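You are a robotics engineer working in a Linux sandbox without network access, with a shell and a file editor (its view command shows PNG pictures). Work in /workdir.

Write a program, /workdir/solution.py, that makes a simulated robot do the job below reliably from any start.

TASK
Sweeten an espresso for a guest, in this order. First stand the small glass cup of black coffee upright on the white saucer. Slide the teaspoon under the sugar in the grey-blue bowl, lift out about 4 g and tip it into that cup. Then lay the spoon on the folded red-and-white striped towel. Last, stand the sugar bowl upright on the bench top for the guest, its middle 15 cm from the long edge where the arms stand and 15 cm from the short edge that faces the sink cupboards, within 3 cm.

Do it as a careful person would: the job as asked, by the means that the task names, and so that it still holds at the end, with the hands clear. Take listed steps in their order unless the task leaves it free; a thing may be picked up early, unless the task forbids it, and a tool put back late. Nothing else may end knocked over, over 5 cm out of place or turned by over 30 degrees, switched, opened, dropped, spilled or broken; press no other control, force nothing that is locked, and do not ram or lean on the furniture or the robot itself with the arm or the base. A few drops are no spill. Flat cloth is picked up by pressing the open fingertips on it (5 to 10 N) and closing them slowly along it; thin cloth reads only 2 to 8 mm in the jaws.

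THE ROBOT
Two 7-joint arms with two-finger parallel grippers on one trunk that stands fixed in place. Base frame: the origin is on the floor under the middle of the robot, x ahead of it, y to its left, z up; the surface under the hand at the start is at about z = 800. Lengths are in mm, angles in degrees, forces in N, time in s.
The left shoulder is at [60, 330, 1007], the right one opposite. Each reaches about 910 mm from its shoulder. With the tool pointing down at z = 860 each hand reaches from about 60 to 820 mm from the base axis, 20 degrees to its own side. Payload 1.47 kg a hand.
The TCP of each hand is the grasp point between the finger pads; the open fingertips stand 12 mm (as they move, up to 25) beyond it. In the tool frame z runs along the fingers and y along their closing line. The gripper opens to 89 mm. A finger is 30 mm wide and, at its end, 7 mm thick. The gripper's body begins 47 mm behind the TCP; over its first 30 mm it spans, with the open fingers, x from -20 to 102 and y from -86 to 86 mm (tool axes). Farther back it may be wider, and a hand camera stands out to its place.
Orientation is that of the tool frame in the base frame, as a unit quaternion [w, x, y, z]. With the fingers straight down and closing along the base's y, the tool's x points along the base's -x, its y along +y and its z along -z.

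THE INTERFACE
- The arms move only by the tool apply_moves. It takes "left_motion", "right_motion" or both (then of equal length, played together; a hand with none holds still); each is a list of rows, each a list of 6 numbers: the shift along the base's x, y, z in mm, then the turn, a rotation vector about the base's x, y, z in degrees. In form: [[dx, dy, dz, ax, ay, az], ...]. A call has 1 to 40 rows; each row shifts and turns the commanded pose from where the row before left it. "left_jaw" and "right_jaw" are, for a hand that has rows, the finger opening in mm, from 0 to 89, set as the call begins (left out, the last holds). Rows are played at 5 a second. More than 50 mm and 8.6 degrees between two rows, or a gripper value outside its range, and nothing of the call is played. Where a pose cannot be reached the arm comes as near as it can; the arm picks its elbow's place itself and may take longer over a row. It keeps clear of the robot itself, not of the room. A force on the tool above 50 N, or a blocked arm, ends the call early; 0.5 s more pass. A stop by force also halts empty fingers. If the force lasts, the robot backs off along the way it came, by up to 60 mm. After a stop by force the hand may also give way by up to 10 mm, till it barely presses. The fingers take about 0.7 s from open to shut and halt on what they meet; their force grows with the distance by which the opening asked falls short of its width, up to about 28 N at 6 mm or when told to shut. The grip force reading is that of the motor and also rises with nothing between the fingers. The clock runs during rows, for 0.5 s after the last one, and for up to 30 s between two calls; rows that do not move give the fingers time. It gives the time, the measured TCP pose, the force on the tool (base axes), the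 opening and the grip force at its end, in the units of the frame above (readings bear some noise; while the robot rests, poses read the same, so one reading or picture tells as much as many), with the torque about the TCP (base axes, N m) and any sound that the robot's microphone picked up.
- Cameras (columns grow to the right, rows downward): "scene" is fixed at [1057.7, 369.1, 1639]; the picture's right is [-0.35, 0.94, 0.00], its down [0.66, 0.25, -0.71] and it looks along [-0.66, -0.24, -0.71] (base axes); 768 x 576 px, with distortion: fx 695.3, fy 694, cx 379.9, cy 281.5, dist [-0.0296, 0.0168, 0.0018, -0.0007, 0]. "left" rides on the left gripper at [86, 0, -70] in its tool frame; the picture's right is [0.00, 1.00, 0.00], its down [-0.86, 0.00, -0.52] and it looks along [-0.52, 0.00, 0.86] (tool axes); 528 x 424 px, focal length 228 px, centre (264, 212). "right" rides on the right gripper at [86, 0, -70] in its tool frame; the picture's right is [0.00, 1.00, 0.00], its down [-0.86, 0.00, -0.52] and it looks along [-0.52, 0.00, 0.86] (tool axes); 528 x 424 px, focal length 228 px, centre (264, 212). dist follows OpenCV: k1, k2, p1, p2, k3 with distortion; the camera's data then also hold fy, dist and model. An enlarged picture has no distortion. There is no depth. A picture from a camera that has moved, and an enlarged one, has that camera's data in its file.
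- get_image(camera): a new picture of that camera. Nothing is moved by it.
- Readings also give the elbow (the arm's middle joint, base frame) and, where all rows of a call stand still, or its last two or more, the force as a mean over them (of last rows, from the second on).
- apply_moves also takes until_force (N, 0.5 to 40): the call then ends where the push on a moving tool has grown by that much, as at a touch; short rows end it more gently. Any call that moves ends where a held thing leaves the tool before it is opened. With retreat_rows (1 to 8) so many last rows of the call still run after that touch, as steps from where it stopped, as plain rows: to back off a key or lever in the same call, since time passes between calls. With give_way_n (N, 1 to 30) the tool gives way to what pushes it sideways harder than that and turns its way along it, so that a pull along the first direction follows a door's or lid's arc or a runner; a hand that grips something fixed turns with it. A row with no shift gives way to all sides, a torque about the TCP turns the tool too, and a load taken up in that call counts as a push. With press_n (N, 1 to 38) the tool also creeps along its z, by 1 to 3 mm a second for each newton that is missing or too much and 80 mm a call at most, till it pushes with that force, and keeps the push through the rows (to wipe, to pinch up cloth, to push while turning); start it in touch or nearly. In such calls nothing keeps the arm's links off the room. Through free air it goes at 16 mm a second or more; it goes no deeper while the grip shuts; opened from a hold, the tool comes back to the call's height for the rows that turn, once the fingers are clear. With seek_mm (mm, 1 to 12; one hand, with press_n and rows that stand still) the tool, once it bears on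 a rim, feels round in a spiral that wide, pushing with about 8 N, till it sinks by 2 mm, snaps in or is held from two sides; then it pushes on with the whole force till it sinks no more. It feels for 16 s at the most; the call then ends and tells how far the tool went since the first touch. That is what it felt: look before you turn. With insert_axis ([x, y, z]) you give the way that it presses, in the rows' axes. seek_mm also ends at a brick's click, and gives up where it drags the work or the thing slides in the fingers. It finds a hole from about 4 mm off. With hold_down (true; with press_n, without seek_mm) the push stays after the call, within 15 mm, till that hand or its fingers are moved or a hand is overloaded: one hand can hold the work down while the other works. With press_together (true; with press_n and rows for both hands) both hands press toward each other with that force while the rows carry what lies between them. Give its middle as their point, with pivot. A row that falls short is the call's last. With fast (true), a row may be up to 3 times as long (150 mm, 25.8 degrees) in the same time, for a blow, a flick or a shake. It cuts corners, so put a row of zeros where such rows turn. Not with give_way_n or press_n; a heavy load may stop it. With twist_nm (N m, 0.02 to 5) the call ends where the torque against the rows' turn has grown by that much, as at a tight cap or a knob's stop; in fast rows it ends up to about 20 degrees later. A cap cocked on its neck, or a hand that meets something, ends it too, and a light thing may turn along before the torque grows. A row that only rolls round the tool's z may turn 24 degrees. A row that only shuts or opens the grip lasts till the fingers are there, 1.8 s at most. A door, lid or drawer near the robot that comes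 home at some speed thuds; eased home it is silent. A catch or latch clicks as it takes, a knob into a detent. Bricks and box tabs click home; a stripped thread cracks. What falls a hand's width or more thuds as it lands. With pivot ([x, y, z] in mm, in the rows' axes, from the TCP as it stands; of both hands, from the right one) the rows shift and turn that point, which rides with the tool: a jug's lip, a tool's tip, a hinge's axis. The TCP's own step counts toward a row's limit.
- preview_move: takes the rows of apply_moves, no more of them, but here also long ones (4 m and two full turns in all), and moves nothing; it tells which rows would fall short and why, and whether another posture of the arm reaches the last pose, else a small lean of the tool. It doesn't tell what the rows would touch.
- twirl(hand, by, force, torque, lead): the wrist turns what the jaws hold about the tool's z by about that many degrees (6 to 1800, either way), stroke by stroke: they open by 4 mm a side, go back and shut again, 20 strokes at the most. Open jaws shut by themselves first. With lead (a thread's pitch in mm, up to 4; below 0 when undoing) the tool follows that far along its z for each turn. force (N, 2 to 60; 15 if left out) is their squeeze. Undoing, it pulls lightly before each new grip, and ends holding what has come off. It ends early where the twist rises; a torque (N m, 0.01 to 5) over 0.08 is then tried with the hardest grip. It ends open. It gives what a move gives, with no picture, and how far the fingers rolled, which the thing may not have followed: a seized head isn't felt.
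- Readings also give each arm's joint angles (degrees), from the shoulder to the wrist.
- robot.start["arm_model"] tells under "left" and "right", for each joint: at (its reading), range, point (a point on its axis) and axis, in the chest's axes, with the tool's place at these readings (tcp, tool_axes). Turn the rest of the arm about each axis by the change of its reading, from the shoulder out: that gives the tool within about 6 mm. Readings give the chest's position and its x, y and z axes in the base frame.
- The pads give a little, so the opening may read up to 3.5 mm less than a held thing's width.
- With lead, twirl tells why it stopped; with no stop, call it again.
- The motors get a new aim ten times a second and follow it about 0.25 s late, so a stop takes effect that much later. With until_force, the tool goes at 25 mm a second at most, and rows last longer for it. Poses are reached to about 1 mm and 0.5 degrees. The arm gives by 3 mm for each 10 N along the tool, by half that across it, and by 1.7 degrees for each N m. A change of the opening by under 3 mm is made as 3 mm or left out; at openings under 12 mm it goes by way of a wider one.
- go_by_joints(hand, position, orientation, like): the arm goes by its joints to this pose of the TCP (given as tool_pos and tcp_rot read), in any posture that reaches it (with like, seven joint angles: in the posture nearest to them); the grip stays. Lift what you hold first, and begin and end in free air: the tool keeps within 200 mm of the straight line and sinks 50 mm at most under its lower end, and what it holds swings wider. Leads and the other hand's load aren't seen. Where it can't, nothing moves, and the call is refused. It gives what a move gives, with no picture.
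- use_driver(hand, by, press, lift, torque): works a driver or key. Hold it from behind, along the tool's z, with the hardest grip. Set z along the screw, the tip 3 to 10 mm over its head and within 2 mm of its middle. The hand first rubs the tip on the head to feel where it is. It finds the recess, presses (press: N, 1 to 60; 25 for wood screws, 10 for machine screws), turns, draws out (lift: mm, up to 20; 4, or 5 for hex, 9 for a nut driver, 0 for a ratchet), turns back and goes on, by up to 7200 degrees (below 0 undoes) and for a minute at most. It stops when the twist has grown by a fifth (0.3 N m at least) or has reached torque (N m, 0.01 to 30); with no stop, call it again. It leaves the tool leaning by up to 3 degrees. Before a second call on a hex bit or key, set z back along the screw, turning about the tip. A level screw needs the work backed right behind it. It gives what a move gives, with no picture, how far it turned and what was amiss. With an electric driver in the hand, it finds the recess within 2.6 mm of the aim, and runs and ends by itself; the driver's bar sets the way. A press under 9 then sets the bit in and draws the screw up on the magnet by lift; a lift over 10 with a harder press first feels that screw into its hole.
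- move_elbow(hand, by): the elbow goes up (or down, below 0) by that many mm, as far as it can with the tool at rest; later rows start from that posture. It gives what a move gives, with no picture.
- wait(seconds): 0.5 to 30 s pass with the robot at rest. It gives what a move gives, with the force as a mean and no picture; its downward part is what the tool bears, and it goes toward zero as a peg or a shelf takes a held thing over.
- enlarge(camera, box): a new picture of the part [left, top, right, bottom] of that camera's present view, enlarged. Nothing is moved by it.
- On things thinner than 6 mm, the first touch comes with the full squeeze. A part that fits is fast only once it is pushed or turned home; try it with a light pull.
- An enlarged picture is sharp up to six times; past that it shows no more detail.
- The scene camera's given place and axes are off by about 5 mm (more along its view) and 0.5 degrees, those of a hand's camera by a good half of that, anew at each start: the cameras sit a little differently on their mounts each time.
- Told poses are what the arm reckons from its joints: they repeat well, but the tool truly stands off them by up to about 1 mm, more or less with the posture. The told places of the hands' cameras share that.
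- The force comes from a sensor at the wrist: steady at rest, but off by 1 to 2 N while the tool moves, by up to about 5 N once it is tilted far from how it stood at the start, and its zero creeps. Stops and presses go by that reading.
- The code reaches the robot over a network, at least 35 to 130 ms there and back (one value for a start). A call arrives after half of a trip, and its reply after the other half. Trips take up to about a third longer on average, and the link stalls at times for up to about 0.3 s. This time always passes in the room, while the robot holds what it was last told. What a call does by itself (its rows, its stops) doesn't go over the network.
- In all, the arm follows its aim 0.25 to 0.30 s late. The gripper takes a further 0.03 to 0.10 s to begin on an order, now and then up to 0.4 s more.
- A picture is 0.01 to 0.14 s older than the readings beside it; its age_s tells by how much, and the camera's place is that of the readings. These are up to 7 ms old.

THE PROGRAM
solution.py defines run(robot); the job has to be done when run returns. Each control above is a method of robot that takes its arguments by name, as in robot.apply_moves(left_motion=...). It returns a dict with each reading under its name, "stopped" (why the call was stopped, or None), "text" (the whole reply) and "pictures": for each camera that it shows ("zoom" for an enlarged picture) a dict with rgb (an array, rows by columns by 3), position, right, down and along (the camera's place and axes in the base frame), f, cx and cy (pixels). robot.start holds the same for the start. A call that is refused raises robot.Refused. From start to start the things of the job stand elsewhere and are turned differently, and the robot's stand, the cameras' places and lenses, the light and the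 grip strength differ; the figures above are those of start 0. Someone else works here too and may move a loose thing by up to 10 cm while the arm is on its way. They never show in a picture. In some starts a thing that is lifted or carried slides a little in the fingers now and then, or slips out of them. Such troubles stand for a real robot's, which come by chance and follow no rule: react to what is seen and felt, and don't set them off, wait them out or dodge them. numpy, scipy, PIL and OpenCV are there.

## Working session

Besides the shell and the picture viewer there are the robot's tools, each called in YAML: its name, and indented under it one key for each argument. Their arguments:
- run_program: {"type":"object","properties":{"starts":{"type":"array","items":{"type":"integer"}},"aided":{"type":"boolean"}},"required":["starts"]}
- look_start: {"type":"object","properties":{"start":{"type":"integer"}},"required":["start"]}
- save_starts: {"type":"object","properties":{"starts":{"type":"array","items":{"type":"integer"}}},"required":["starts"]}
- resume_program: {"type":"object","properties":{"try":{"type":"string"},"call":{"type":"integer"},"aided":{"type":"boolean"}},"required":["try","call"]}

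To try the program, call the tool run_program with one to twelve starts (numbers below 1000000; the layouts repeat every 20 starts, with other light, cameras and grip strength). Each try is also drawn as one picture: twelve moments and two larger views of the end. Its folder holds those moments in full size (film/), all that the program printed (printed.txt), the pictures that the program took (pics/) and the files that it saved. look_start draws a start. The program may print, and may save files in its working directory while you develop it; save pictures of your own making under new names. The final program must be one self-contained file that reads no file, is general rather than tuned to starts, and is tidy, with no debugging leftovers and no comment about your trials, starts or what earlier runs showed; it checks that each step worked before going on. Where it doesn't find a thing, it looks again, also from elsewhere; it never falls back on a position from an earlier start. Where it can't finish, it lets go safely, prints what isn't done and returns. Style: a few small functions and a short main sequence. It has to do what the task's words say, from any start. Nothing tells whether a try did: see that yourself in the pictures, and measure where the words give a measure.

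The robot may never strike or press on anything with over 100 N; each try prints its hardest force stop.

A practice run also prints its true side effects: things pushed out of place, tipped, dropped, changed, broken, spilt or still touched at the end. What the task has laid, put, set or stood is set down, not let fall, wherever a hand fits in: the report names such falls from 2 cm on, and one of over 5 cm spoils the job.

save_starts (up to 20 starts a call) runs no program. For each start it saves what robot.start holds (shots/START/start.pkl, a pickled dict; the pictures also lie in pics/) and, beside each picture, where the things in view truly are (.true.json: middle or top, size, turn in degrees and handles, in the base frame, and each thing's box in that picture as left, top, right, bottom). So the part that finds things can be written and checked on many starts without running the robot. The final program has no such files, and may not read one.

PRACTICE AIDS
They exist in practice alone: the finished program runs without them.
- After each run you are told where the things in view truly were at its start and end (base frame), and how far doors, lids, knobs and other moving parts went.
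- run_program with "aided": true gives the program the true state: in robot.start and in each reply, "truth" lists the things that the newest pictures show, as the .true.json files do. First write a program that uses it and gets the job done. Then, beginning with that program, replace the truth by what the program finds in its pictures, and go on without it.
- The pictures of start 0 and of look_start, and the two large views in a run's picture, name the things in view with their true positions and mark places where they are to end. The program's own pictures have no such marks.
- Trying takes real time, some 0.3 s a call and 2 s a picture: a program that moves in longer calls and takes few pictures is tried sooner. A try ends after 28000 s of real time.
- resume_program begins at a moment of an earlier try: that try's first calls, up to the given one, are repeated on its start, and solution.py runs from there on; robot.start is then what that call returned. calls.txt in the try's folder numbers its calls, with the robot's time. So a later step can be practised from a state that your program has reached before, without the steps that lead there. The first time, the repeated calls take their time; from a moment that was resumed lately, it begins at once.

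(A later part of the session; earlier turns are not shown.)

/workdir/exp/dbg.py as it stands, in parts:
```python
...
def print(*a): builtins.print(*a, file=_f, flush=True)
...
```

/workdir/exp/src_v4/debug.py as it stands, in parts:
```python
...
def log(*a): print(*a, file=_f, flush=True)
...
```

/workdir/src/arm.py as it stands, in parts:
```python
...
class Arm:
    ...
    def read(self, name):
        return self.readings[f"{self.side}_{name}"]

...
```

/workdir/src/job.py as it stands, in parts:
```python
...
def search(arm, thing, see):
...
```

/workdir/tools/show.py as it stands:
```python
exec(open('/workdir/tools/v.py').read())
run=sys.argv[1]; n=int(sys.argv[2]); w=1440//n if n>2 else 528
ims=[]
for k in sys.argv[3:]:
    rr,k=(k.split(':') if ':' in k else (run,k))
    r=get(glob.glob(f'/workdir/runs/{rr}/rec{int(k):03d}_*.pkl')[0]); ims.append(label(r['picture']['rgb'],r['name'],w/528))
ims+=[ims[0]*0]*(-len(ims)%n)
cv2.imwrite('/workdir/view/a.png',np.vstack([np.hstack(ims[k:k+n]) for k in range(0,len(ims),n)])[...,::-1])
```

run_program:
  starts: [307,309,310,206,215,213]
  aided: true

```text
start 307: the program ran to its end; ended at 269 s after 139 calls; force stops 0; side effects: none; picture: runs/038_start307/film.png
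truly, at the start (base frame, mm): small glass cup middle [700.0, 472.0, 838.0], turned -160.0 degrees; saucer middle [433.0, 385.0, 810.0], turned 20.0 degrees; teaspoon middle [412.0, -246.0, 807.0], turned 156.0 degrees; sugar bowl middle [450.0, -50.0, 883.0], turned -90.0 degrees; folded tea towel middle [647.0, -90.0, 808.0], turned 5.0 degrees; coffee bench front top [470.0, 520.0, 800.0], turned -90.0 degrees; sugar box middle [450.0, -50.0, 827.0], turned -90.0 degrees; folding cup shelf middle [651.0, 828.0, 945.0], turned to 92.0 degrees (shut 0.0, open 92.0); used vanilla coffee capsule middle [667.0, 687.0, 814.0], turned -86.0 degrees; steam wand middle [721.0, 757.0, 940.0], turned to 0.0 degrees (shut 0.0, open 72.0)
truly, at the end (base frame, mm): small glass cup middle [426.0, 375.0, 844.0], turned -122.0 degrees; saucer middle [433.0, 385.0, 810.0], turned 20.0 degrees; teaspoon middle [651.0, -91.0, 824.0], turned 21.0 degrees; sugar bowl middle [483.0, -279.0, 829.0], turned -91.0 degrees; folded tea towel middle [647.0, -91.0, 808.0], turned 5.0 degrees; coffee bench front top [470.0, 520.0, 800.0], turned -90.0 degrees; sugar box middle [450.0, -50.0, 827.0], turned -90.0 degrees; decaf coffee capsule middle [824.0, -116.0, 818.0], turned 55.0 degrees; steel waste bowl middle [870.0, -320.0, 835.0], turned -90.0 degrees; used mild coffee capsule middle [874.0, -340.0, 817.0], turned -20.0 degrees; vanilla coffee capsule middle [872.0, -169.0, 818.0], turned 105.0 degrees; decaf coffee capsule middle [873.0, -118.0, 818.0], turned -180.0 degrees; wooden capsule tray middle [875.0, -95.0, 809.0], turned -93.0 degrees; dark coffee capsule middle [833.0, -21.0, 818.0], turned -38.0 degrees; vanilla coffee capsule middle [918.0, -169.0, 818.0], turned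 -101.0 degrees; used vanilla coffee capsule middle [667.0, 687.0, 814.0], turned -86.0 degrees
truly, parts that move: folding cup shelf turns from 0 (shut) to 92 (open) degrees: 92 at the start, 92 to 92 on the way, 92 at the end; steam wand turns from 0 (shut) to 72 (open) degrees: 0 at the start, 0 to 0 on the way, 0 at the end; milk spout turns from 0 (shut) to 75 (open) degrees: 0 at the start, 0 to 0 on the way, 0 at the end; froth dial turns from -60 (shut) to 60 (open) degrees: 60 at the start, 60 to 60 on the way, 60 at the end; latte machine capsule lid turns from 0 (shut) to 85 (open) degrees: -0 at the start, -0 to -0 on the way, -0 at the end; frother button slides from 0 (shut) to 2 (open) mm: -0 at the start, -0 to -0 on the way, -0 at the end
The job is done.

start 309: the program ran to its end; ended at 154 s after 133 calls; force stops 0; side effects: espresso glass tipped; spilled 24 ml or g; something was spilt; picture: runs/038_start309/film.png
truly, at the start (base frame, mm): small glass cup middle [717.0, 223.0, 838.0], turned -173.0 degrees; saucer middle [384.0, 318.0, 810.0], turned -17.0 degrees; teaspoon middle [407.0, -302.0, 807.0], turned 172.0 degrees; sugar bowl middle [400.0, -50.0, 883.0], turned -90.0 degrees; folded tea towel middle [619.0, -71.0, 808.0], turned -84.0 degrees; coffee bench front top [420.0, 520.0, 800.0], turned -90.0 degrees; sugar box middle [400.0, -50.0, 827.0], turned -90.0 degrees; cup size dial middle [632.0, 745.0, 1063.0], turned to -50.0 degrees (shut -50.0, open 50.0); steam machine brew button middle [638.0, 747.0, 1031.0], slid to -0.0 (shut 0.0, open 2.0); folding cup shelf middle [601.0, 828.0, 945.0], turned to 92.0 degrees (shut 0.0, open 92.0); steam wand middle [671.0, 757.0, 940.0], turned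 to 0.0 degrees (shut 0.0, open 72.0); used vanilla coffee capsule middle [617.0, 687.0, 814.0], turned -86.0 degrees
truly, at the end (base frame, mm): small glass cup middle [631.0, 255.0, 820.0], turned -124.0 degrees; saucer middle [384.0, 318.0, 810.0], turned -17.0 degrees; teaspoon middle [407.0, -302.0, 807.0], turned 172.0 degrees; sugar bowl middle [400.0, -50.0, 883.0], turned -90.0 degrees; folded tea towel middle [619.0, -71.0, 808.0], turned -84.0 degrees; coffee bench front top [420.0, 520.0, 800.0], turned -90.0 degrees; cup size dial middle [632.0, 745.0, 1063.0], turned to -50.0 degrees (shut -50.0, open 50.0); double-wall glass mug middle [807.0, 463.0, 852.0], turned -6.0 degrees; steel waste bowl middle [820.0, -320.0, 835.0], turned -90.0 degrees; used mild coffee capsule middle [824.0, -340.0, 817.0], turned -20.0 degrees; sugar box middle [400.0, -50.0, 827.0], turned -90.0 degrees; used dark coffee capsule middle [817.0, -301.0, 817.0], turned -90.0 degrees; froth dial middle [842.0, 186.0, 1029.0], turned to 60.0 degrees (shut -60.0, open 60.0)
truly, parts that move: cup size dial turns from -50 (shut) to 50 (open) degrees: -50 at the start, -50 to -50 on the way, -50 at the end; steam machine brew button slides from 0 (shut) to 2 (open) mm: -0 at the start, -0 to -0 on the way, -0 at the end; folding cup shelf turns from 0 (shut) to 92 (open) degrees: 92 at the start, 92 to 92 on the way, 92 at the end; steam wand turns from 0 (shut) to 72 (open) degrees: 0 at the start, 0 to 0 on the way, 0 at the end; froth dial turns from -60 (shut) to 60 (open) degrees: 60 at the start, 60 to 60 on the way, 60 at the end; latte machine capsule lid turns from 0 (shut) to 85 (open) degrees: -0 at the start, -0 to -0 on the way, -0 at the end; frother button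 slides from 0 (shut) to 2 (open) mm: -0 at the start, -0 to -0 on the way, -0 at the end; espresso button slides from 0 (shut) to 2 (open) mm: -0 at the start, -0 to -0 on the way, -0 at the end
The cup slipped out of the left hand.
The cup was lost from sight.
The cup was lost from sight.
The cup was lost from sight.
The cup was lost from sight.
Stopped: every attempt failed. Not done: stand the cup on the saucer; tip the sugar into the cup; lay the spoon on the towel; stand the sugar bowl in its place

start 310: the program ran to its end; ended at 237 s after 131 calls; force stops 0; side effects: none; picture: runs/038_start310/film.png
truly, at the start (base frame, mm): small glass cup middle [660.0, 314.0, 838.0], turned 130.0 degrees; saucer middle [360.0, 441.0, 810.0], turned 174.0 degrees; teaspoon middle [396.0, -306.0, 807.0], turned -3.0 degrees; sugar bowl middle [400.0, 0.0, 883.0], turned -90.0 degrees; folded tea towel middle [602.0, -39.0, 808.0], turned -108.0 degrees; coffee bench front top [420.0, 570.0, 800.0], turned -90.0 degrees; sugar box middle [400.0, 0.0, 827.0], turned -90.0 degrees; steam machine brew button middle [638.0, 797.0, 1031.0], slid to -0.0 (shut 0.0, open 2.0); decaf coffee capsule middle [774.0, -66.0, 818.0], turned 55.0 degrees; used vanilla coffee capsule middle [618.0, 737.0, 814.0], turned -86.0 degrees; steam wand middle [671.0, 807.0, 940.0], turned to 0.0 degrees (shut 0.0, open 72.0); dark coffee capsule middle [783.0, 29.0, 818.0], turned -38.0 degrees; vanilla coffee capsule middle [822.0, -119.0, 818.0], turned 105.0 degrees; decaf coffee capsule middle [823.0, -68.0, 818.0], turned -180.0 degrees; mild coffee capsule middle [827.0, -19.0, 818.0], turned 104.0 degrees; wooden capsule tray middle [825.0, -45.0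, 809.0], turned -93.0 degrees
truly, at the end (base frame, mm): small glass cup middle [362.0, 453.0, 844.0], turned 89.0 degrees; saucer middle [360.0, 441.0, 810.0], turned 174.0 degrees; teaspoon middle [600.0, -43.0, 824.0], turned 28.0 degrees; sugar bowl middle [425.0, -232.0, 829.0], turned -88.0 degrees; folded tea towel middle [602.0, -40.0, 808.0], turned -107.0 degrees; coffee bench front top [420.0, 570.0, 800.0], turned -90.0 degrees; sugar box middle [400.0, 0.0, 827.0], turned -90.0 degrees; decaf coffee capsule middle [774.0, -66.0, 818.0], turned 55.0 degrees; steel waste bowl middle [820.0, -270.0, 835.0], turned -90.0 degrees; used dark coffee capsule middle [817.0, -251.0, 817.0], turned -90.0 degrees; used mild coffee capsule middle [824.0, -290.0, 817.0], turned -20.0 degrees; vanilla coffee capsule middle [822.0, -119.0, 818.0], turned 105.0 degrees; milk spout middle [832.0, 282.0, 979.0], turned to 0.0 degrees (shut 0.0, open 75.0); double-wall glass mug middle [807.0, 513.0, 852.0], turned -6.0 degrees; decaf coffee capsule middle [823.0, -68.0, 818.0], turned -180.0 degrees; froth dial middle [842.0, 236.0, 1029.0], turned to 60.0 degrees (shut -60.0, open 60.0)
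truly, parts that move: steam machine brew button slides from 0 (shut) to 2 (open) mm: -0 at the start, -0 to -0 on the way, -0 at the end; steam wand turns from 0 (shut) to 72 (open) degrees: 0 at the start, 0 to 0 on the way, 0 at the end; milk spout turns from 0 (shut) to 75 (open) degrees: 0 at the start, 0 to 0 on the way, 0 at the end; froth dial turns from -60 (shut) to 60 (open) degrees: 60 at the start, 60 to 60 on the way, 60 at the end; latte machine capsule lid turns from 0 (shut) to 85 (open) degrees: -0 at the start, -0 to -0 on the way, -0 at the end; frother button slides from 0 (shut) to 2 (open) mm: -0 at the start, -0 to -0 on the way, -0 at the end
The job is done.

start 206: the program ran to its end; ended at 236 s after 127 calls; force stops 0; side effects: none; picture: runs/038_start206/film.png
truly, at the start (base frame, mm): small glass cup middle [674.0, 202.0, 838.0], turned -161.0 degrees; saucer middle [504.0, 395.0, 810.0], turned -171.0 degrees; teaspoon middle [445.0, -350.0, 807.0], turned -55.0 degrees; sugar bowl middle [450.0, -50.0, 883.0], turned -90.0 degrees; folded tea towel middle [665.0, -143.0, 808.0], turned 9.0 degrees; coffee bench front top [470.0, 520.0, 800.0], turned -90.0 degrees; cup size dial middle [682.0, 745.0, 1063.0], turned to -50.0 degrees (shut -50.0, open 50.0); sugar box middle [450.0, -50.0, 827.0], turned -90.0 degrees; steam wand middle [721.0, 757.0, 940.0], turned to 0.0 degrees (shut 0.0, open 72.0); used vanilla coffee capsule middle [667.0, 687.0, 814.0], turned -86.0 degrees; steam machine drip tray middle [692.0, 783.0, 828.0], turned -55.0 degrees; double-wall glass mug middle [802.0, 684.0, 852.0], turned 56.0 degrees; steam espresso machine middle [814.0, 868.0, 956.0], turned -55.0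 degrees
truly, at the end (base frame, mm): small glass cup middle [497.0, 386.0, 844.0], turned -125.0 degrees; saucer middle [504.0, 395.0, 810.0], turned -171.0 degrees; teaspoon middle [668.0, -142.0, 824.0], turned 17.0 degrees; sugar bowl middle [483.0, -276.0, 829.0], turned -92.0 degrees; folded tea towel middle [665.0, -144.0, 808.0], turned 9.0 degrees; coffee bench front top [470.0, 520.0, 800.0], turned -90.0 degrees; sugar box middle [450.0, -50.0, 827.0], turned -90.0 degrees; decaf coffee capsule middle [824.0, -116.0, 818.0], turned 55.0 degrees; steel waste bowl middle [870.0, -320.0, 835.0], turned -90.0 degrees; used dark coffee capsule middle [867.0, -301.0, 817.0], turned -90.0 degrees; used mild coffee capsule middle [874.0, -340.0, 817.0], turned -20.0 degrees; vanilla coffee capsule middle [872.0, -169.0, 818.0], turned 105.0 degrees; decaf coffee capsule middle [873.0, -118.0, 818.0], turned -180.0 degrees; cup size dial middle [682.0, 745.0, 1063.0], turned to -50.0 degrees (shut -50.0, open 50.0); wooden capsule tray middle [875.0, -95.0, 809.0], turned -93.0 degrees; dark coffee capsule middle [833.0, -21.0, 818.0], turned -38.0 degrees
truly, parts that move: cup size dial turns from -50 (shut) to 50 (open) degrees: -50 at the start, -50 to -50 on the way, -50 at the end; steam wand turns from 0 (shut) to 72 (open) degrees: 0 at the start, 0 to 0 on the way, 0 at the end; froth dial turns from -60 (shut) to 60 (open) degrees: 60 at the start, 60 to 60 on the way, 60 at the end; latte machine capsule lid turns from 0 (shut) to 85 (open) degrees: -0 at the start, -0 to -0 on the way, -0 at the end; espresso button slides from 0 (shut) to 2 (open) mm: -0 at the start, -0 to -0 on the way, -0 at the end; long coffee button slides from 0 (shut) to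 2 (open) mm: -0 at the start, -0 to -0 on the way, -0 at the end; latte button slides from 0 (shut) to 2 (open) mm: -0 at the start, -0 to -0 on the way, -0 at the end
The job is done.

start 215: the program ran to its end; ended at 173 s after 131 calls; force stops 0; side effects: saucer broken; picture: runs/038_start215/film.png
truly, at the start (base frame, mm): small glass cup middle [706.0, 405.0, 838.0], turned -76.0 degrees; saucer middle [458.0, 176.0, 810.0], turned 28.0 degrees; teaspoon middle [436.0, -234.0, 807.0], turned 111.0 degrees; sugar bowl middle [500.0, -50.0, 883.0], turned -90.0 degrees; folded tea towel middle [676.0, -100.0, 808.0], turned 92.0 degrees; coffee bench front top [520.0, 520.0, 800.0], turned -90.0 degrees; sugar box middle [500.0, -50.0, 827.0], turned -90.0 degrees; cup size dial middle [732.0, 745.0, 1063.0], turned to -50.0 degrees (shut -50.0, open 50.0); steam machine brew button middle [738.0, 747.0, 1031.0], slid to -0.0 (shut 0.0, open 2.0)
truly, at the end (base frame, mm): small glass cup middle [611.0, 344.0, 838.0], turned -72.0 degrees; saucer middle [8192.0, -17453.0, -60009.0], turned 99.0 degrees; teaspoon middle [436.0, -234.0, 807.0], turned 111.0 degrees; sugar bowl middle [500.0, -50.0, 883.0], turned -90.0 degrees; folded tea towel middle [676.0, -100.0, 808.0], turned 92.0 degrees; coffee bench front top [520.0, 520.0, 800.0], turned -90.0 degrees; sugar box middle [500.0, -50.0, 827.0], turned -90.0 degrees
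truly, parts that move: cup size dial turns from -50 (shut) to 50 (open) degrees: -50 at the start, -50 to -50 on the way, -50 at the end; steam machine brew button slides from 0 (shut) to 2 (open) mm: -0 at the start, -0 to -0 on the way, -0 at the end; milk spout turns from 0 (shut) to 75 (open) degrees: 0 at the start, 0 to 0 on the way, 0 at the end; froth dial turns from -60 (shut) to 60 (open) degrees: 60 at the start, 60 to 60 on the way, 60 at the end; latte machine capsule lid turns from 0 (shut) to 85 (open) degrees: -0 at the start, -0 to -0 on the way, -0 at the end; steam wand turns from 0 (shut) to 72 (open) degrees: 0 at the start, 0 to 0 on the way, 0 at the end; folding cup shelf turns from 0 (shut) to 92 (open) degrees: 92 at the start, 92 to 92 on the way, 92 at the end
The cup slipped out of the left hand.
The saucer was lost from sight.
The saucer was not found.
The saucer was not found.
The saucer was not found.
Stopped: every attempt failed. Not done: stand the cup on the saucer; tip the sugar into the cup; lay the spoon on the towel; stand the sugar bowl in its place

start 213: the program ran to its end; ended at 772 s after 463 calls; force stops 0; side effects: none; picture: runs/038_start213/film.png
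truly, at the start (base frame, mm): small glass cup middle [723.0, 235.0, 838.0], turned 155.0 degrees; saucer middle [458.0, 378.0, 810.0], turned -147.0 degrees; teaspoon middle [483.0, -184.0, 807.0], turned 173.0 degrees; sugar bowl middle [450.0, -50.0, 883.0], turned -90.0 degrees; folded tea towel middle [642.0, -27.0, 808.0], turned 170.0 degrees; coffee bench front top [470.0, 520.0, 800.0], turned -90.0 degrees; sugar box middle [450.0, -50.0, 827.0], turned -90.0 degrees; folding cup shelf middle [651.0, 829.0, 945.0], turned to 92.0 degrees (shut 0.0, open 92.0); used vanilla coffee capsule middle [667.0, 687.0, 814.0], turned -86.0 degrees; steam wand middle [721.0, 758.0, 940.0], turned to 0.0 degrees (shut 0.0, open 72.0)
truly, at the end (base frame, mm): small glass cup middle [450.0, 384.0, 844.0], turned 138.0 degrees; saucer middle [458.0, 378.0, 810.0], turned -147.0 degrees; teaspoon middle [643.0, -22.0, 824.0], turned 27.0 degrees; sugar bowl middle [480.0, -277.0, 829.0], turned -87.0 degrees; folded tea towel middle [642.0, -27.0, 808.0], turned 170.0 degrees; coffee bench front top [470.0, 520.0, 800.0], turned -90.0 degrees; sugar box middle [450.0, -50.0, 827.0], turned -90.0 degrees; decaf coffee capsule middle [824.0, -116.0, 818.0], turned 55.0 degrees; steel waste bowl middle [870.0, -320.0, 835.0], turned -90.0 degrees; decaf coffee capsule middle [873.0, -118.0, 818.0], turned -180.0 degrees; wooden capsule tray middle [875.0, -95.0, 809.0], turned -93.0 degrees; dark coffee capsule middle [833.0, -21.0, 818.0], turned -38.0 degrees; used vanilla coffee capsule middle [667.0, 687.0, 814.0], turned -86.0 degrees; mild coffee capsule middle [877.0, -69.0, 818.0], turned 104.0 degrees; double-wall glass mug middle [857.0, 463.0, 852.0],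 turned -6.0 degrees
truly, parts that move: folding cup shelf turns from 0 (shut) to 92 (open) degrees: 92 at the start, 92 to 92 on the way, 92 at the end; steam wand turns from 0 (shut) to 72 (open) degrees: 0 at the start, 0 to 0 on the way, 0 at the end; froth dial turns from -60 (shut) to 60 (open) degrees: 60 at the start, 60 to 60 on the way, 60 at the end; latte machine capsule lid turns from 0 (shut) to 85 (open) degrees: -0 at the start, -0 to -0 on the way, -0 at the end; latte button slides from 0 (shut) to 2 (open) mm: -0 at the start, -0 to -0 on the way, -0 at the end
The right hand did not get the spoon.
The right hand did not get the spoon.
The right hand did not get the spoon.
The spoon was lost from sight.
The right hand did not get the spoon.
The right hand did not get the spoon.
The spoon was lost from sight.
The spoon slipped out of the right hand.
The spoon slipped out of the right hand.
The job is done.
```

```bash
cd /workdir && for r in 038_start309 038_start215; do grep -n -B9 -A22 -m1 TROUBLE runs/$r/log.txt | grep -v -E "fit " | cut -c1-210; echo; done; ls runs/038_start215/film
```

```text
35-SEE cup [727.6 224.2 800. ] 0 err [-2.3 -0.4]
36-   26.8 l [725. 224. 857.] h 13 F [-0.1, -0.4, 0.3] w 82.1 [ 23  32 -15 106 -30  12  53] ez 1230 
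37-   rec 10 cupZ
40-SEE cup [727.8 223.6 800. ] 0 err [-2.1 -0.9]
41-   29.1 l [725. 224. 858.] h 13 F [-0.3, -0.5, 0.4] w 55.7 [ 23  32 -15 106 -30  12  53] ez 1230 
42-   30.9 l [725. 224. 902.] h 13 F [-0.1, -0.6, -0.8] w 55.7 [ 21  27 -13 106 -28  18  49] ez 1246 
43-   33.0 l [630. 249. 902.] h 32 F [-0.4, -0.1, 0.7] w 0.0 [ 38  14 -26 122 -43  27  81] ez 1280 stopped in row 7 (left hand): the held thing left the tool; the commanded pose i
44:TROUBLE the cup slipped out of the left hand
45-   34.2 l [630. 248. 902.] h 32 F [-0.6, 0.0, 0.7] w 12.0 [ 38  14 -26 122 -43  27  81] ez 1280 
46-   35.7 l [606. 234. 942.] h 32 F [-0.3, -0.1, -0.5] w 12.0 [ 40   6 -25 124 -43  34  81] ez 1293 
47-   37.1 l [ 605.  233. 1010.] h 32 F [-0.5, -0.1, 0.1] w 12.0 [ 41   0 -23 119 -39  44  74] ez 1300 
48-   40.1 l [ 450.  390. 1047.] h -46 F [-0.4, -0.4, 0.2] w 88.8 [ 52 -56 -55 135 -27  62 -34] ez 1198 
49-BY JOINTS from [ 52 -56 -55 135 -27  62 -34]
50-   42.4 l [ 450.  391. 1048.] h -46 F [-0.6, -0.1, -0.1] w 88.8 [ 19 -33 -34 136   7  58 -62] ez 1276 
51-   43.4 r [ 512. -291. 1079.] h 0 F [0.1, -0.1, 0.0] w 88.8 [ 24  -5 -18 104  -2  81   6] ez 1303 
52-   45.3 r [ 464. -423. 1048.] h 32 F [0.3, 0.4, -0.4] w 88.8 [ 23 -34 -39 136  -1  52 -46] ez 1272 
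53-BY JOINTS from [ 23 -34 -39 136  -1  52 -46]
54-   47.1 r [ 464. -423. 1049.] h 32 F [0.1, 0.2, -0.2] w 88.8 [ 13 -31 -31 136   7  52 -52] ez 1282 
55-STEP seat_cup
56-   49.1 l [ 503.  303. 1048.] h -31 F [-0.3, -0.2, 0.0] w 88.8 [ 18 -26 -18 136   8  44 -35] ez 1293 
57-   rec 11 saucer
59-   rec 12 saucerZ
61-SEE saucer [380.8 318.  800. ] 0 err [-3.2  0. ]
62-   51.3 l [ 597.  321. 1048.] h -1 F [-0.1, -0.4, 0.2] w 88.8 [ 10  -8  -9 123  -2  37   1] ez 1304 
63-   rec 13 cup
65-   rec 14 cupZ

41-SEE cup [702.8 415.9 800. ] -74 err [-0.  -1.8]
42-   31.2 l [701. 419. 858.] h -45 F [0.2, 0.0, -0.2] w 81.9 [-15  32   0  99  48  42 -95] ez 1228 
43-   rec 11 cupZ
46-SEE cup [703.6 416.1 800. ] -74 err [ 0.7 -1.5]
47-   33.1 l [701. 418. 858.] h -46 F [-0.1, 0.1, -0.3] w 55.8 [-15  32   0  99  48  42 -95] ez 1228 
48-   34.9 l [701. 419. 902.] h -45 F [0.1, -0.1, -1.5] w 55.8 [-15  28  -1  97  45  46 -91] ez 1241 
49-   37.0 l [634. 351. 902.] h -51 F [0.2, -0.3, -0.4] w 5.1 [-12  15   2 116  49  41 -97] ez 1276 stopped in row 7 (left hand): the held thing left the tool; the commanded pose i
50:TROUBLE the cup slipped out of the left hand
51-   38.3 l [634. 351. 902.] h -51 F [0.3, -0.3, -0.4] w 16.8 [-12  15   2 116  49  42 -97] ez 1276 
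52-   39.8 l [615. 373. 943.] h -51 F [0.1, 0.0, -0.3] w 16.8 [-14  10   0 117  45  47 -95] ez 1287 
53-   41.2 l [ 616.  374. 1010.] h -51 F [0.3, -0.2, -0.4] w 16.8 [-14   5  -1 112  40  55 -87] ez 1294 
54-   43.0 l [ 449.  392. 1048.] h -46 F [0.2, -0.2, -0.3] w 88.9 [-18 -26  -3 135  28  63 -78] ez 1293 
55-BY JOINTS from [-18 -26  -3 135  28  63 -78]
56-   45.5 l [ 450.  390. 1048.] h -46 F [0.2, 0.0, -0.1] w 88.9 [ 19 -33 -33 136   7  57 -62] ez 1276 
57-   46.5 r [ 514. -290. 1080.] h 0 F [0.1, 0.0, -0.9] w 88.9 [ 27  -5 -21 103  -2  81   6] ez 1303 
58-   48.4 r [ 464. -423. 1047.] h 33 F [0.1, 0.0, -0.4] w 88.9 [ 26 -35 -41 136  -3  52 -45] ez 1269 
59-BY JOINTS from [ 26 -35 -41 136  -3  52 -45]
60-   50.3 r [ 463. -423. 1048.] h 32 F [0.5, 0.2, -0.2] w 88.9 [ 13 -31 -31 136   7  52 -52] ez 1282 
61-STEP seat_cup
62-   51.6 l [ 503.  301. 1047.] h -31 F [0.3, 0.1, -0.4] w 88.9 [ 18 -26 -18 136   9  44 -35] ez 1293 
63-   rec 12 saucer
65-   rec 13 saucerZ
67-SEE saucer [457. 174. 800.] 0 err [-1. -2.]
68-   54.1 l [ 597.  321. 1047.] h -1 F [0.3, 0.0, -0.1] w 88.9 [ 10  -8  -9 123  -2  37   1] ez 1304 
69-   rec 14 cup
71-   rec 15 cupZ

00_0s.png
01_15s.png
02_35s.png
03_47s.png
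04_57s.png
05_72s.png
06_91s.png
07_103s.png
08_116s.png
09_132s.png
10_160s.png
11_173s.png
```

View /workdir/runs/038_start215/film.png

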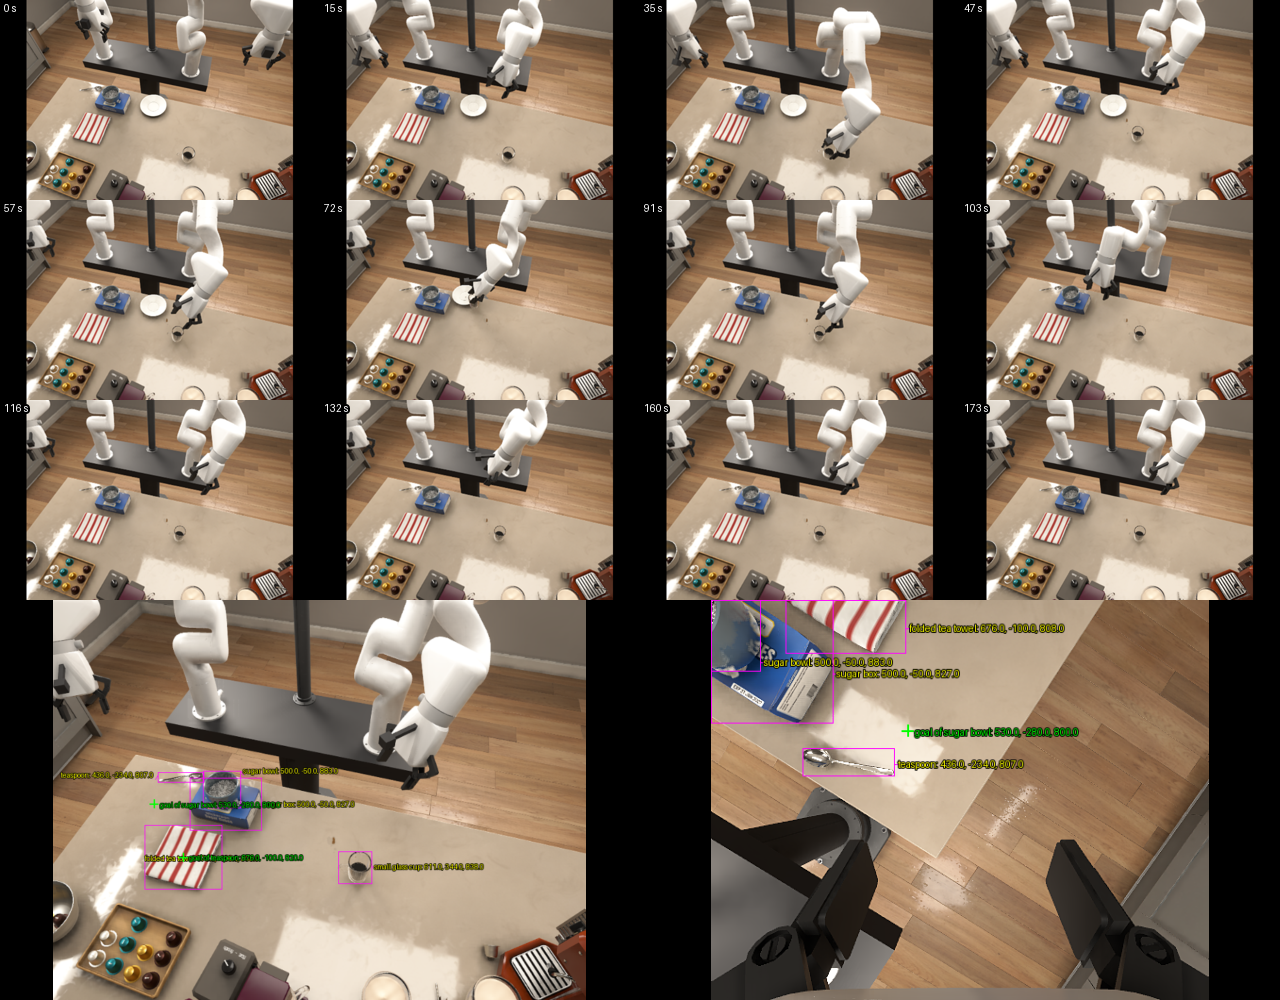

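```bash
cd /workdir && sed -n 68,135p runs/038_start215/log.txt | grep -v -E "fit |rec " | cut -c1-200; python3 tools/show.py 038_start215 3 15 16 18 19 20 21 2>&1 | tail -1; ls runs/038_start215 | grep rec | sed -n 14,24p
```

```text
   54.1 l [ 597.  321. 1047.] h -1 F [0.3, 0.0, -0.1] w 88.9 [ 10  -8  -9 123  -2  37   1] ez 1304 
SEE cup [610.8 345.1 800. ] -73 err [-0.6 -1.4]
   56.9 l [608. 348. 988.] h -44 F [0.2, -0.1, 0.0] w 81.9 [ 13   2 -23 120  43  44 -81] ez 1298 
SEE cup [610.6 345.5 800. ] -73 err [-0.8 -1. ]
   61.2 l [608. 347. 908.] h -43 F [0.4, 0.0, -0.1] w 81.9 [ 12   9 -21 124  55  37 -94] ez 1288 
SEE cup [611.1 345.1 800. ] -72 err [-0.3 -1.4]
   64.2 l [609. 347. 858.] h -43 F [0.3, 0.0, -0.3] w 81.9 [  10   15  -18  124   65   35 -104] ez 1276 
SEE cup [611.9 346.  800. ] -72 err [ 0.5 -0.5]
   66.6 l [609. 347. 858.] h -43 F [0.2, 0.1, -0.3] w 56.2 [  10   15  -18  124   65   35 -104] ez 1276 
   68.5 l [610. 347. 902.] h -43 F [0.4, -0.1, -1.4] w 55.8 [ 11  10 -20 124  56  37 -95] ez 1287 
   72.1 l [456. 176. 901.] h -65 F [0.8, 0.2, -0.8] w 55.8 [ 21 -13  -8 149  53  32 -96] ez 1304 
SEE saucer [399.1 103.9 800. ] 0 err [ 0.1 -2.1]
   73.9 l [456. 176. 902.] h -65 F [0.3, -0.2, -1.2] w 55.8 [ 21 -13  -8 149  53  32 -96] ez 1304 
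   75.7 l [399. 107. 902.] h -86 F [0.1, -0.2, -1.0] w 55.8 [  26  -14   -4  150   52   40 -104] ez 1304 
SEE saucer None
TROUBLE the saucer was lost from sight
   77.9 r [ 463. -423. 1048.] h 32 F [0.1, -0.4, -0.5] w 88.9 [ 13 -31 -31 136   7  52 -52] ez 1282 
   78.7 r [ 463. -423. 1048.] h 32 F [0.4, -0.4, -0.3] w 88.9 [ 13 -31 -31 136   7  52 -52] ez 1282 
BY JOINTS from [ 13 -31 -31 136   7  52 -52]
   80.4 r [ 464. -423. 1048.] h 33 F [0.3, 0.1, -0.1] w 88.9 [ 13 -30 -31 136   7  53 -53] ez 1283 
   81.3 l [399. 107. 902.] h -86 F [0.1, -0.2, -1.1] w 55.8 [  26  -14   -5  150   52   40 -104] ez 1304 
   86.1 l [609. 347. 902.] h -43 F [0.2, -0.1, -1.2] w 55.8 [ 10  10 -19 124  56  37 -95] ez 1287 
   87.2 l [610. 347. 885.] h -44 F [-1.0, -0.7, 3.9] w 55.8 [ 14  12 -23 124  60  37 -99] ez 1283 
   88.6 l [610. 347. 885.] h -43 F [-0.1, 0.2, 0.5] w 55.8 [ 14  12 -23 124  60  36 -99] ez 1283 stopped in row 4 (left hand): the force on the tool changed by as much as was as
   89.8 l [610. 347. 885.] h -43 F [0.4, 0.0, -0.2] w 71.8 [ 14  12 -23 124  60  36 -99] ez 1283 
   91.3 l [588. 366. 925.] h -43 F [0.3, 0.0, -0.3] w 71.8 [ 13   4 -25 127  52  39 -93] ez 1295 
   92.9 l [ 588.  367. 1011.] h -43 F [0.3, -0.1, -0.3] w 71.8 [ 12  -3 -25 122  38  47 -80] ez 1302 
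   95.2 l [ 451.  390. 1048.] h -46 F [0.4, -0.2, 0.0] w 88.9 [  4 -29 -22 135  17  59 -69] ez 1287 
BY JOINTS from [  4 -29 -22 135  17  59 -69]
   97.9 l [ 449.  391. 1048.] h -46 F [0.1, 0.0, -0.2] w 88.9 [ 18 -33 -33 136   7  58 -62] ez 1277 
STEP seat_cup
   99.4 l [ 503.  301. 1048.] h -31 F [0.3, 0.1, -0.5] w 88.9 [ 18 -26 -18 137   9  44 -36] ez 1293 
SEE saucer None
   102.7 l [ 560.  137. 1047.] h -21 F [0.3, 0.1, -0.7] w 88.9 [ 19  -8   2 124   1  37  -1] ez 1305 
rec014_cup.pkl
rec015_cupZ.pkl
rec016_cupZ.pkl
rec017_cupZ.pkl
rec018_cupZ.pkl
rec019_saucerZ.pkl
rec020_saucer.pkl
rec021_saucerZ.pkl
rec022_saucerZ.pkl
rec023_saucer.pkl
rec024_saucerZ.pkl
```

View /workdir/view/a.png

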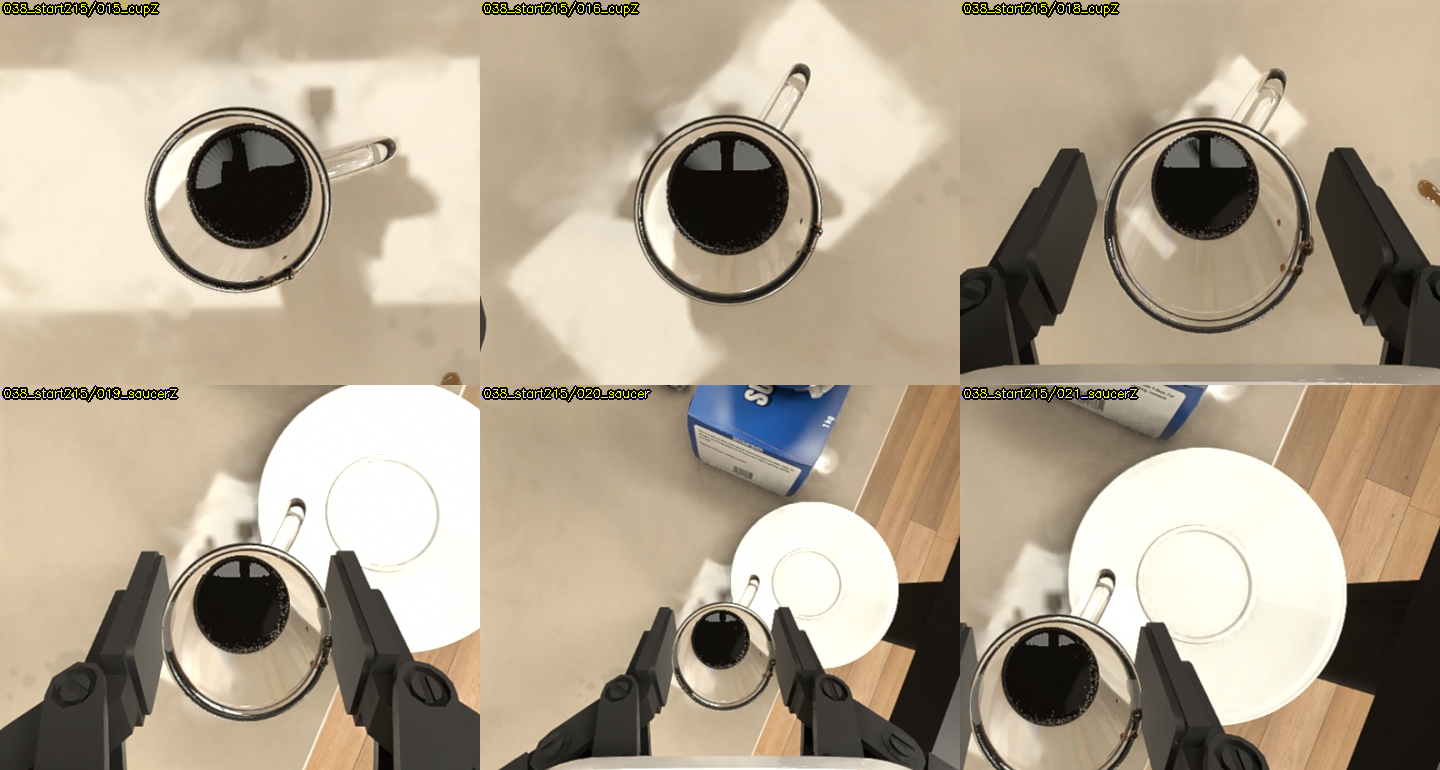

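```bash
cd /workdir && python3 - <<'E'
import glob,re,numpy as np
cup=[];bowl=[];ev=[]
for f in sorted(glob.glob('runs/0[1-3]*/log.txt')):
    L=open(f).read().split('\n'); name=f.split('/')[1]; step=None; z0=None
    for i,l in enumerate(L):
        if l.startswith('STEP'): step=l.split()[1]
        m=re.match(r'\s+([\d.]+) ([lr]) \[(.*?)\] h .*? w (\S+) \[(.*?)\] ez (\d+)(.*)',l)
        if not m: continue
        p=[float(x) for x in m[3].split()]; w=float(m[4])
        if 'force on the tool changed' in m[7]:
            if step=='seat_cup' and 50<w<60: cup.append((name,p[2]))
            if step=='serve_bowl' and w<12: bowl.append((name,p[2]))
        if 'held thing left' in m[7] and step in('seat_cup','serve_bowl'): ev.append((name,step,p,m[7][:30]))
print(len(cup),[c for c in cup if not 863<=c[1]<=867]); print(len(bowl),sorted(b[1] for b in bowl)); print(*ev,sep='\n')
E
sed -n '/STEP sweeten/,$p' runs/038_start213/log.txt | grep -E "SEE spoon|TROUBLE|w [0-3]\.|stopped|shades" | cut -c1-150 | head -36
```

```text
60 [('017_start103', 861.0), ('030_start209', 843.0), ('031_start210', 875.0), ('035_start210', 862.0), ('038_start215', 885.0)]
47 [853.0, 853.0, 853.0, 853.0, 853.0, 853.0, 853.0, 853.0, 853.0, 853.0, 853.0, 853.0, 853.0, 853.0, 853.0, 853.0, 854.0, 854.0, 854.0, 854.0, 854.0, 854.0, 854.0, 854.0, 854.0, 854.0, 854.0, 854.0, 854.0, 854.0, 854.0, 854.0, 854.0, 854.0, 854.0, 854.0, 854.0, 854.0, 855.0, 855.0, 855.0, 855.0, 855.0, 856.0, 856.0, 860.0, 865.0]
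('031_start215', 'seat_cup', [627.0, 345.0, 904.0], ' stopped in row 7 (left hand):')
('035_start215', 'seat_cup', [641.0, 358.0, 902.0], ' stopped in row 6 (left hand):')
('038_start215', 'seat_cup', [634.0, 351.0, 902.0], ' stopped in row 7 (left hand):')
('038_start309', 'seat_cup', [630.0, 249.0, 902.0], ' stopped in row 7 (left hand):')
   shades [np.float32(0.93), np.float32(0.57)] pitch -2.5
SEE spoon [ 478.8 -183.5  798. ] 174 err [-4.2  0.5]
   shades [np.float32(0.94), np.float32(0.7)] pitch -0.9
SEE spoon [ 483.9 -184.2  799.3] 173 err [ 0.9 -0.2]
   shades [np.float32(1.0), np.float32(0.65)] pitch 0.8
SEE spoon [ 483.6 -184.5  800.7] 173 err [ 0.6 -0.5]
   shades [np.float32(1.0), np.float32(0.65)] pitch 0.5
SEE spoon [ 484.4 -184.3  800.4] 173 err [ 1.4 -0.3]
   70.5 r [ 488. -196.  830.] h 170 F [-0.6, 0.3, -0.4] w 14.8 [ 115  -37 -107  130  -12   43 -158] ez 1231 stopped in row 8 (right hand): the force o
   72.4 r [ 488. -196.  831.] h 170 F [-0.1, -0.1, 1.0] w 0.0 [ 115  -37 -106  130  -12   43 -158] ez 1231 
TROUBLE the right hand did not get the spoon
   shades [np.float32(0.92), np.float32(0.63)] pitch -2.3
SEE spoon [ 481.3 -178.   798.1] -176 err [-1.7 -2. ]
   shades [np.float32(0.94), np.float32(0.75)] pitch 0.9
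SEE spoon [ 485.  -177.8  800.7] -178 err [ 2.  -1.8]
   shades [np.float32(0.98), np.float32(0.67)] pitch 20.3
SEE spoon [ 480.3 -184.2  816.3] 174 err [-2.7 -8.2]
   shades [np.float32(0.9), np.float32(0.79)] pitch 1.5
SEE spoon [ 484.  -175.4  801.2] 179 err [1.  0.6]
   shades [np.float32(0.93), np.float32(0.72)] pitch 8.4
SEE spoon [ 485.3 -179.2  806.9] -179 err [ 2.3 -3.2]
   shades [np.float32(0.98), np.float32(0.67)] pitch 2.1
SEE spoon [ 482.4 -177.9  801.7] -179 err [-0.6 -1.9]
   shades [np.float32(0.97), np.float32(0.74)] pitch 0.9
SEE spoon [ 483.8 -176.4  800.8] -180 err [ 0.8 -0.4]
   124.9 r [ 487. -188.  830.] h 178 F [-0.8, 0.1, -0.2] w 14.8 [ 114  -44 -104  130  -21   45 -158] ez 1210 stopped in row 8 (right hand): the force 
   126.9 r [ 487. -188.  830.] h 178 F [-0.5, 0.6, -0.8] w 0.0 [ 114  -44 -104  130  -21   45 -158] ez 1210 
TROUBLE the right hand did not get the spoon
   shades [np.float32(0.89), np.float32(0.65)] pitch -3.5
SEE spoon [ 481.5 -169.5  797.2] -175 err [-1.5 -1.5]
   shades [np.float32(0.89), np.float32(0.64)] pitch 1.4
SEE spoon [ 483.9 -169.4  801.1] -178 err [ 0.9 -1.4]
   shades [np.float32(0.96), np.float32(0.62)] pitch -5.8
SEE spoon [ 482.5 -169.   795.2] -178 err [-0.5 -1. ]
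   shades [np.float32(0.96), np.float32(0.74)] pitch 1.4
SEE spoon [ 484.  -168.2  801.2] 180 err [ 1.  -0.2]
```

```bash
cd /workdir && python3 - <<'E'
import glob,re,numpy as np
for f in sorted(glob.glob('runs/0[23]*/log.txt')):
    L=open(f).read().split('\n'); name=f.split('/')[1]; bowl=None; sp=None; out=[]; lastr=None
    for i,l in enumerate(L):
        m=re.match(r'SEE bowl \[(.*?)\]',l)
        if m: bowl=np.array(m[1].split(),float)
        m=re.match(r'SEE spoon \[(.*?)\] (\S+)',l)
        if m: sp=np.array(m[1].split(),float),float(m[2])
        m=re.match(r'\s+([\d.]+) r \[(.*?)\] h (\S+) F \[(.*?)\] w (\S+) \[(.*?)\] ez (\d+)(.*)',l)
        if m and 'force on the tool changed' in m[8] and sp and bowl is not None and 12<float(m[5])<25:
            p=np.array(m[2].split(),float)
            if np.linalg.norm(p[:2]-sp[0][:2])>60: continue
            d=bowl[:2]-sp[0][:2]; h=np.radians(sp[1]); ahead=d@[np.cos(h),np.sin(h)]; aside=d@[-np.sin(h),np.cos(h)]
            gap=np.hypot(max(ahead-110,-45-ahead,0),max(abs(aside)-86,0))
            nxt=[re.search(r' w (\S+)',x) for x in L[i+1:i+3]]
            if gap<62: print(name,'ahead %.0f aside %.0f gap %.0f'%(ahead,aside,gap),'z',p[2],'w',m[5],'F',m[4],'then w',[x and x[1] for x in nxt])
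E
```

```text
021_start131 ahead 162 aside -100 gap 54 z 826.0 w 21.6 F -0.2, 0.1, 0.5 then w ['21.6', '6.8']
024_start131 ahead 162 aside -100 gap 54 z 832.0 w 14.8 F -0.2, 0.1, 1.0 then w ['14.8', '6.8']
030_start205 ahead -39 aside -125 gap 39 z 830.0 w 14.8 F -0.4, 0.4, 1.3 then w ['14.8', '5.6']
031_start215 ahead 146 aside -127 gap 55 z 831.0 w 14.8 F 0.1, -0.3, -0.2 then w ['14.8', '6.6']
032_start211 ahead 162 aside -101 gap 54 z 832.0 w 14.8 F -0.2, -0.1, 0.5 then w ['14.8', '6.8']
033_start211 ahead 162 aside -101 gap 55 z 831.0 w 14.8 F 0.4, 0.2, -0.1 then w ['14.8', '6.8']
035_start211 ahead 162 aside -102 gap 55 z 831.0 w 14.4 F -0.2, -0.4, 0.7 then w ['14.4', '6.8']
035_start215 ahead 149 aside -123 gap 54 z 831.0 w 14.8 F 0.4, -0.4, 0.8 then w ['14.8', '6.6']
037_start300 ahead -99 aside -115 gap 62 z 825.0 w 21.6 F -0.1, 0.3, 0.2 then w ['21.6', '6.7']
037_start303 ahead -56 aside 146 gap 61 z 826.0 w 21.6 F -0.1, 0.2, 0.4 then w ['21.6', '6.8']
037_start305 ahead -45 aside -124 gap 38 z 830.0 w 14.4 F -0.2, 0.1, 0.8 then w ['14.4', '6.0']
037_start311 ahead 163 aside -100 gap 55 z 831.0 w 14.4 F -0.2, -0.7, 0.8 then w ['14.4', '6.8']
038_start213 ahead 52 aside -128 gap 42 z 830.0 w 14.8 F -0.6, 0.3, -0.4 then w ['14.8', '0.0']
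038_start213 ahead 35 aside -126 gap 40 z 830.0 w 14.8 F -0.8, 0.1, -0.2 then w ['14.8', '0.0']
038_start213 ahead 36 aside -118 gap 32 z 830.0 w 15.2 F -0.8, 0.2, -0.7 then w ['15.2', '0.0']
038_start213 ahead 23 aside -122 gap 36 z 829.0 w 14.8 F -1.0, 0.5, 0.0 then w ['14.8', '0.0']
038_start213 ahead 7 aside -122 gap 36 z 829.0 w 14.8 F -1.4, 0.6, -0.4 then w ['14.8', '3.0']
038_start213 ahead -14 aside -128 gap 42 z 831.0 w 14.4 F -1.0, 0.5, -1.3 then w ['14.4', '5.7']
```

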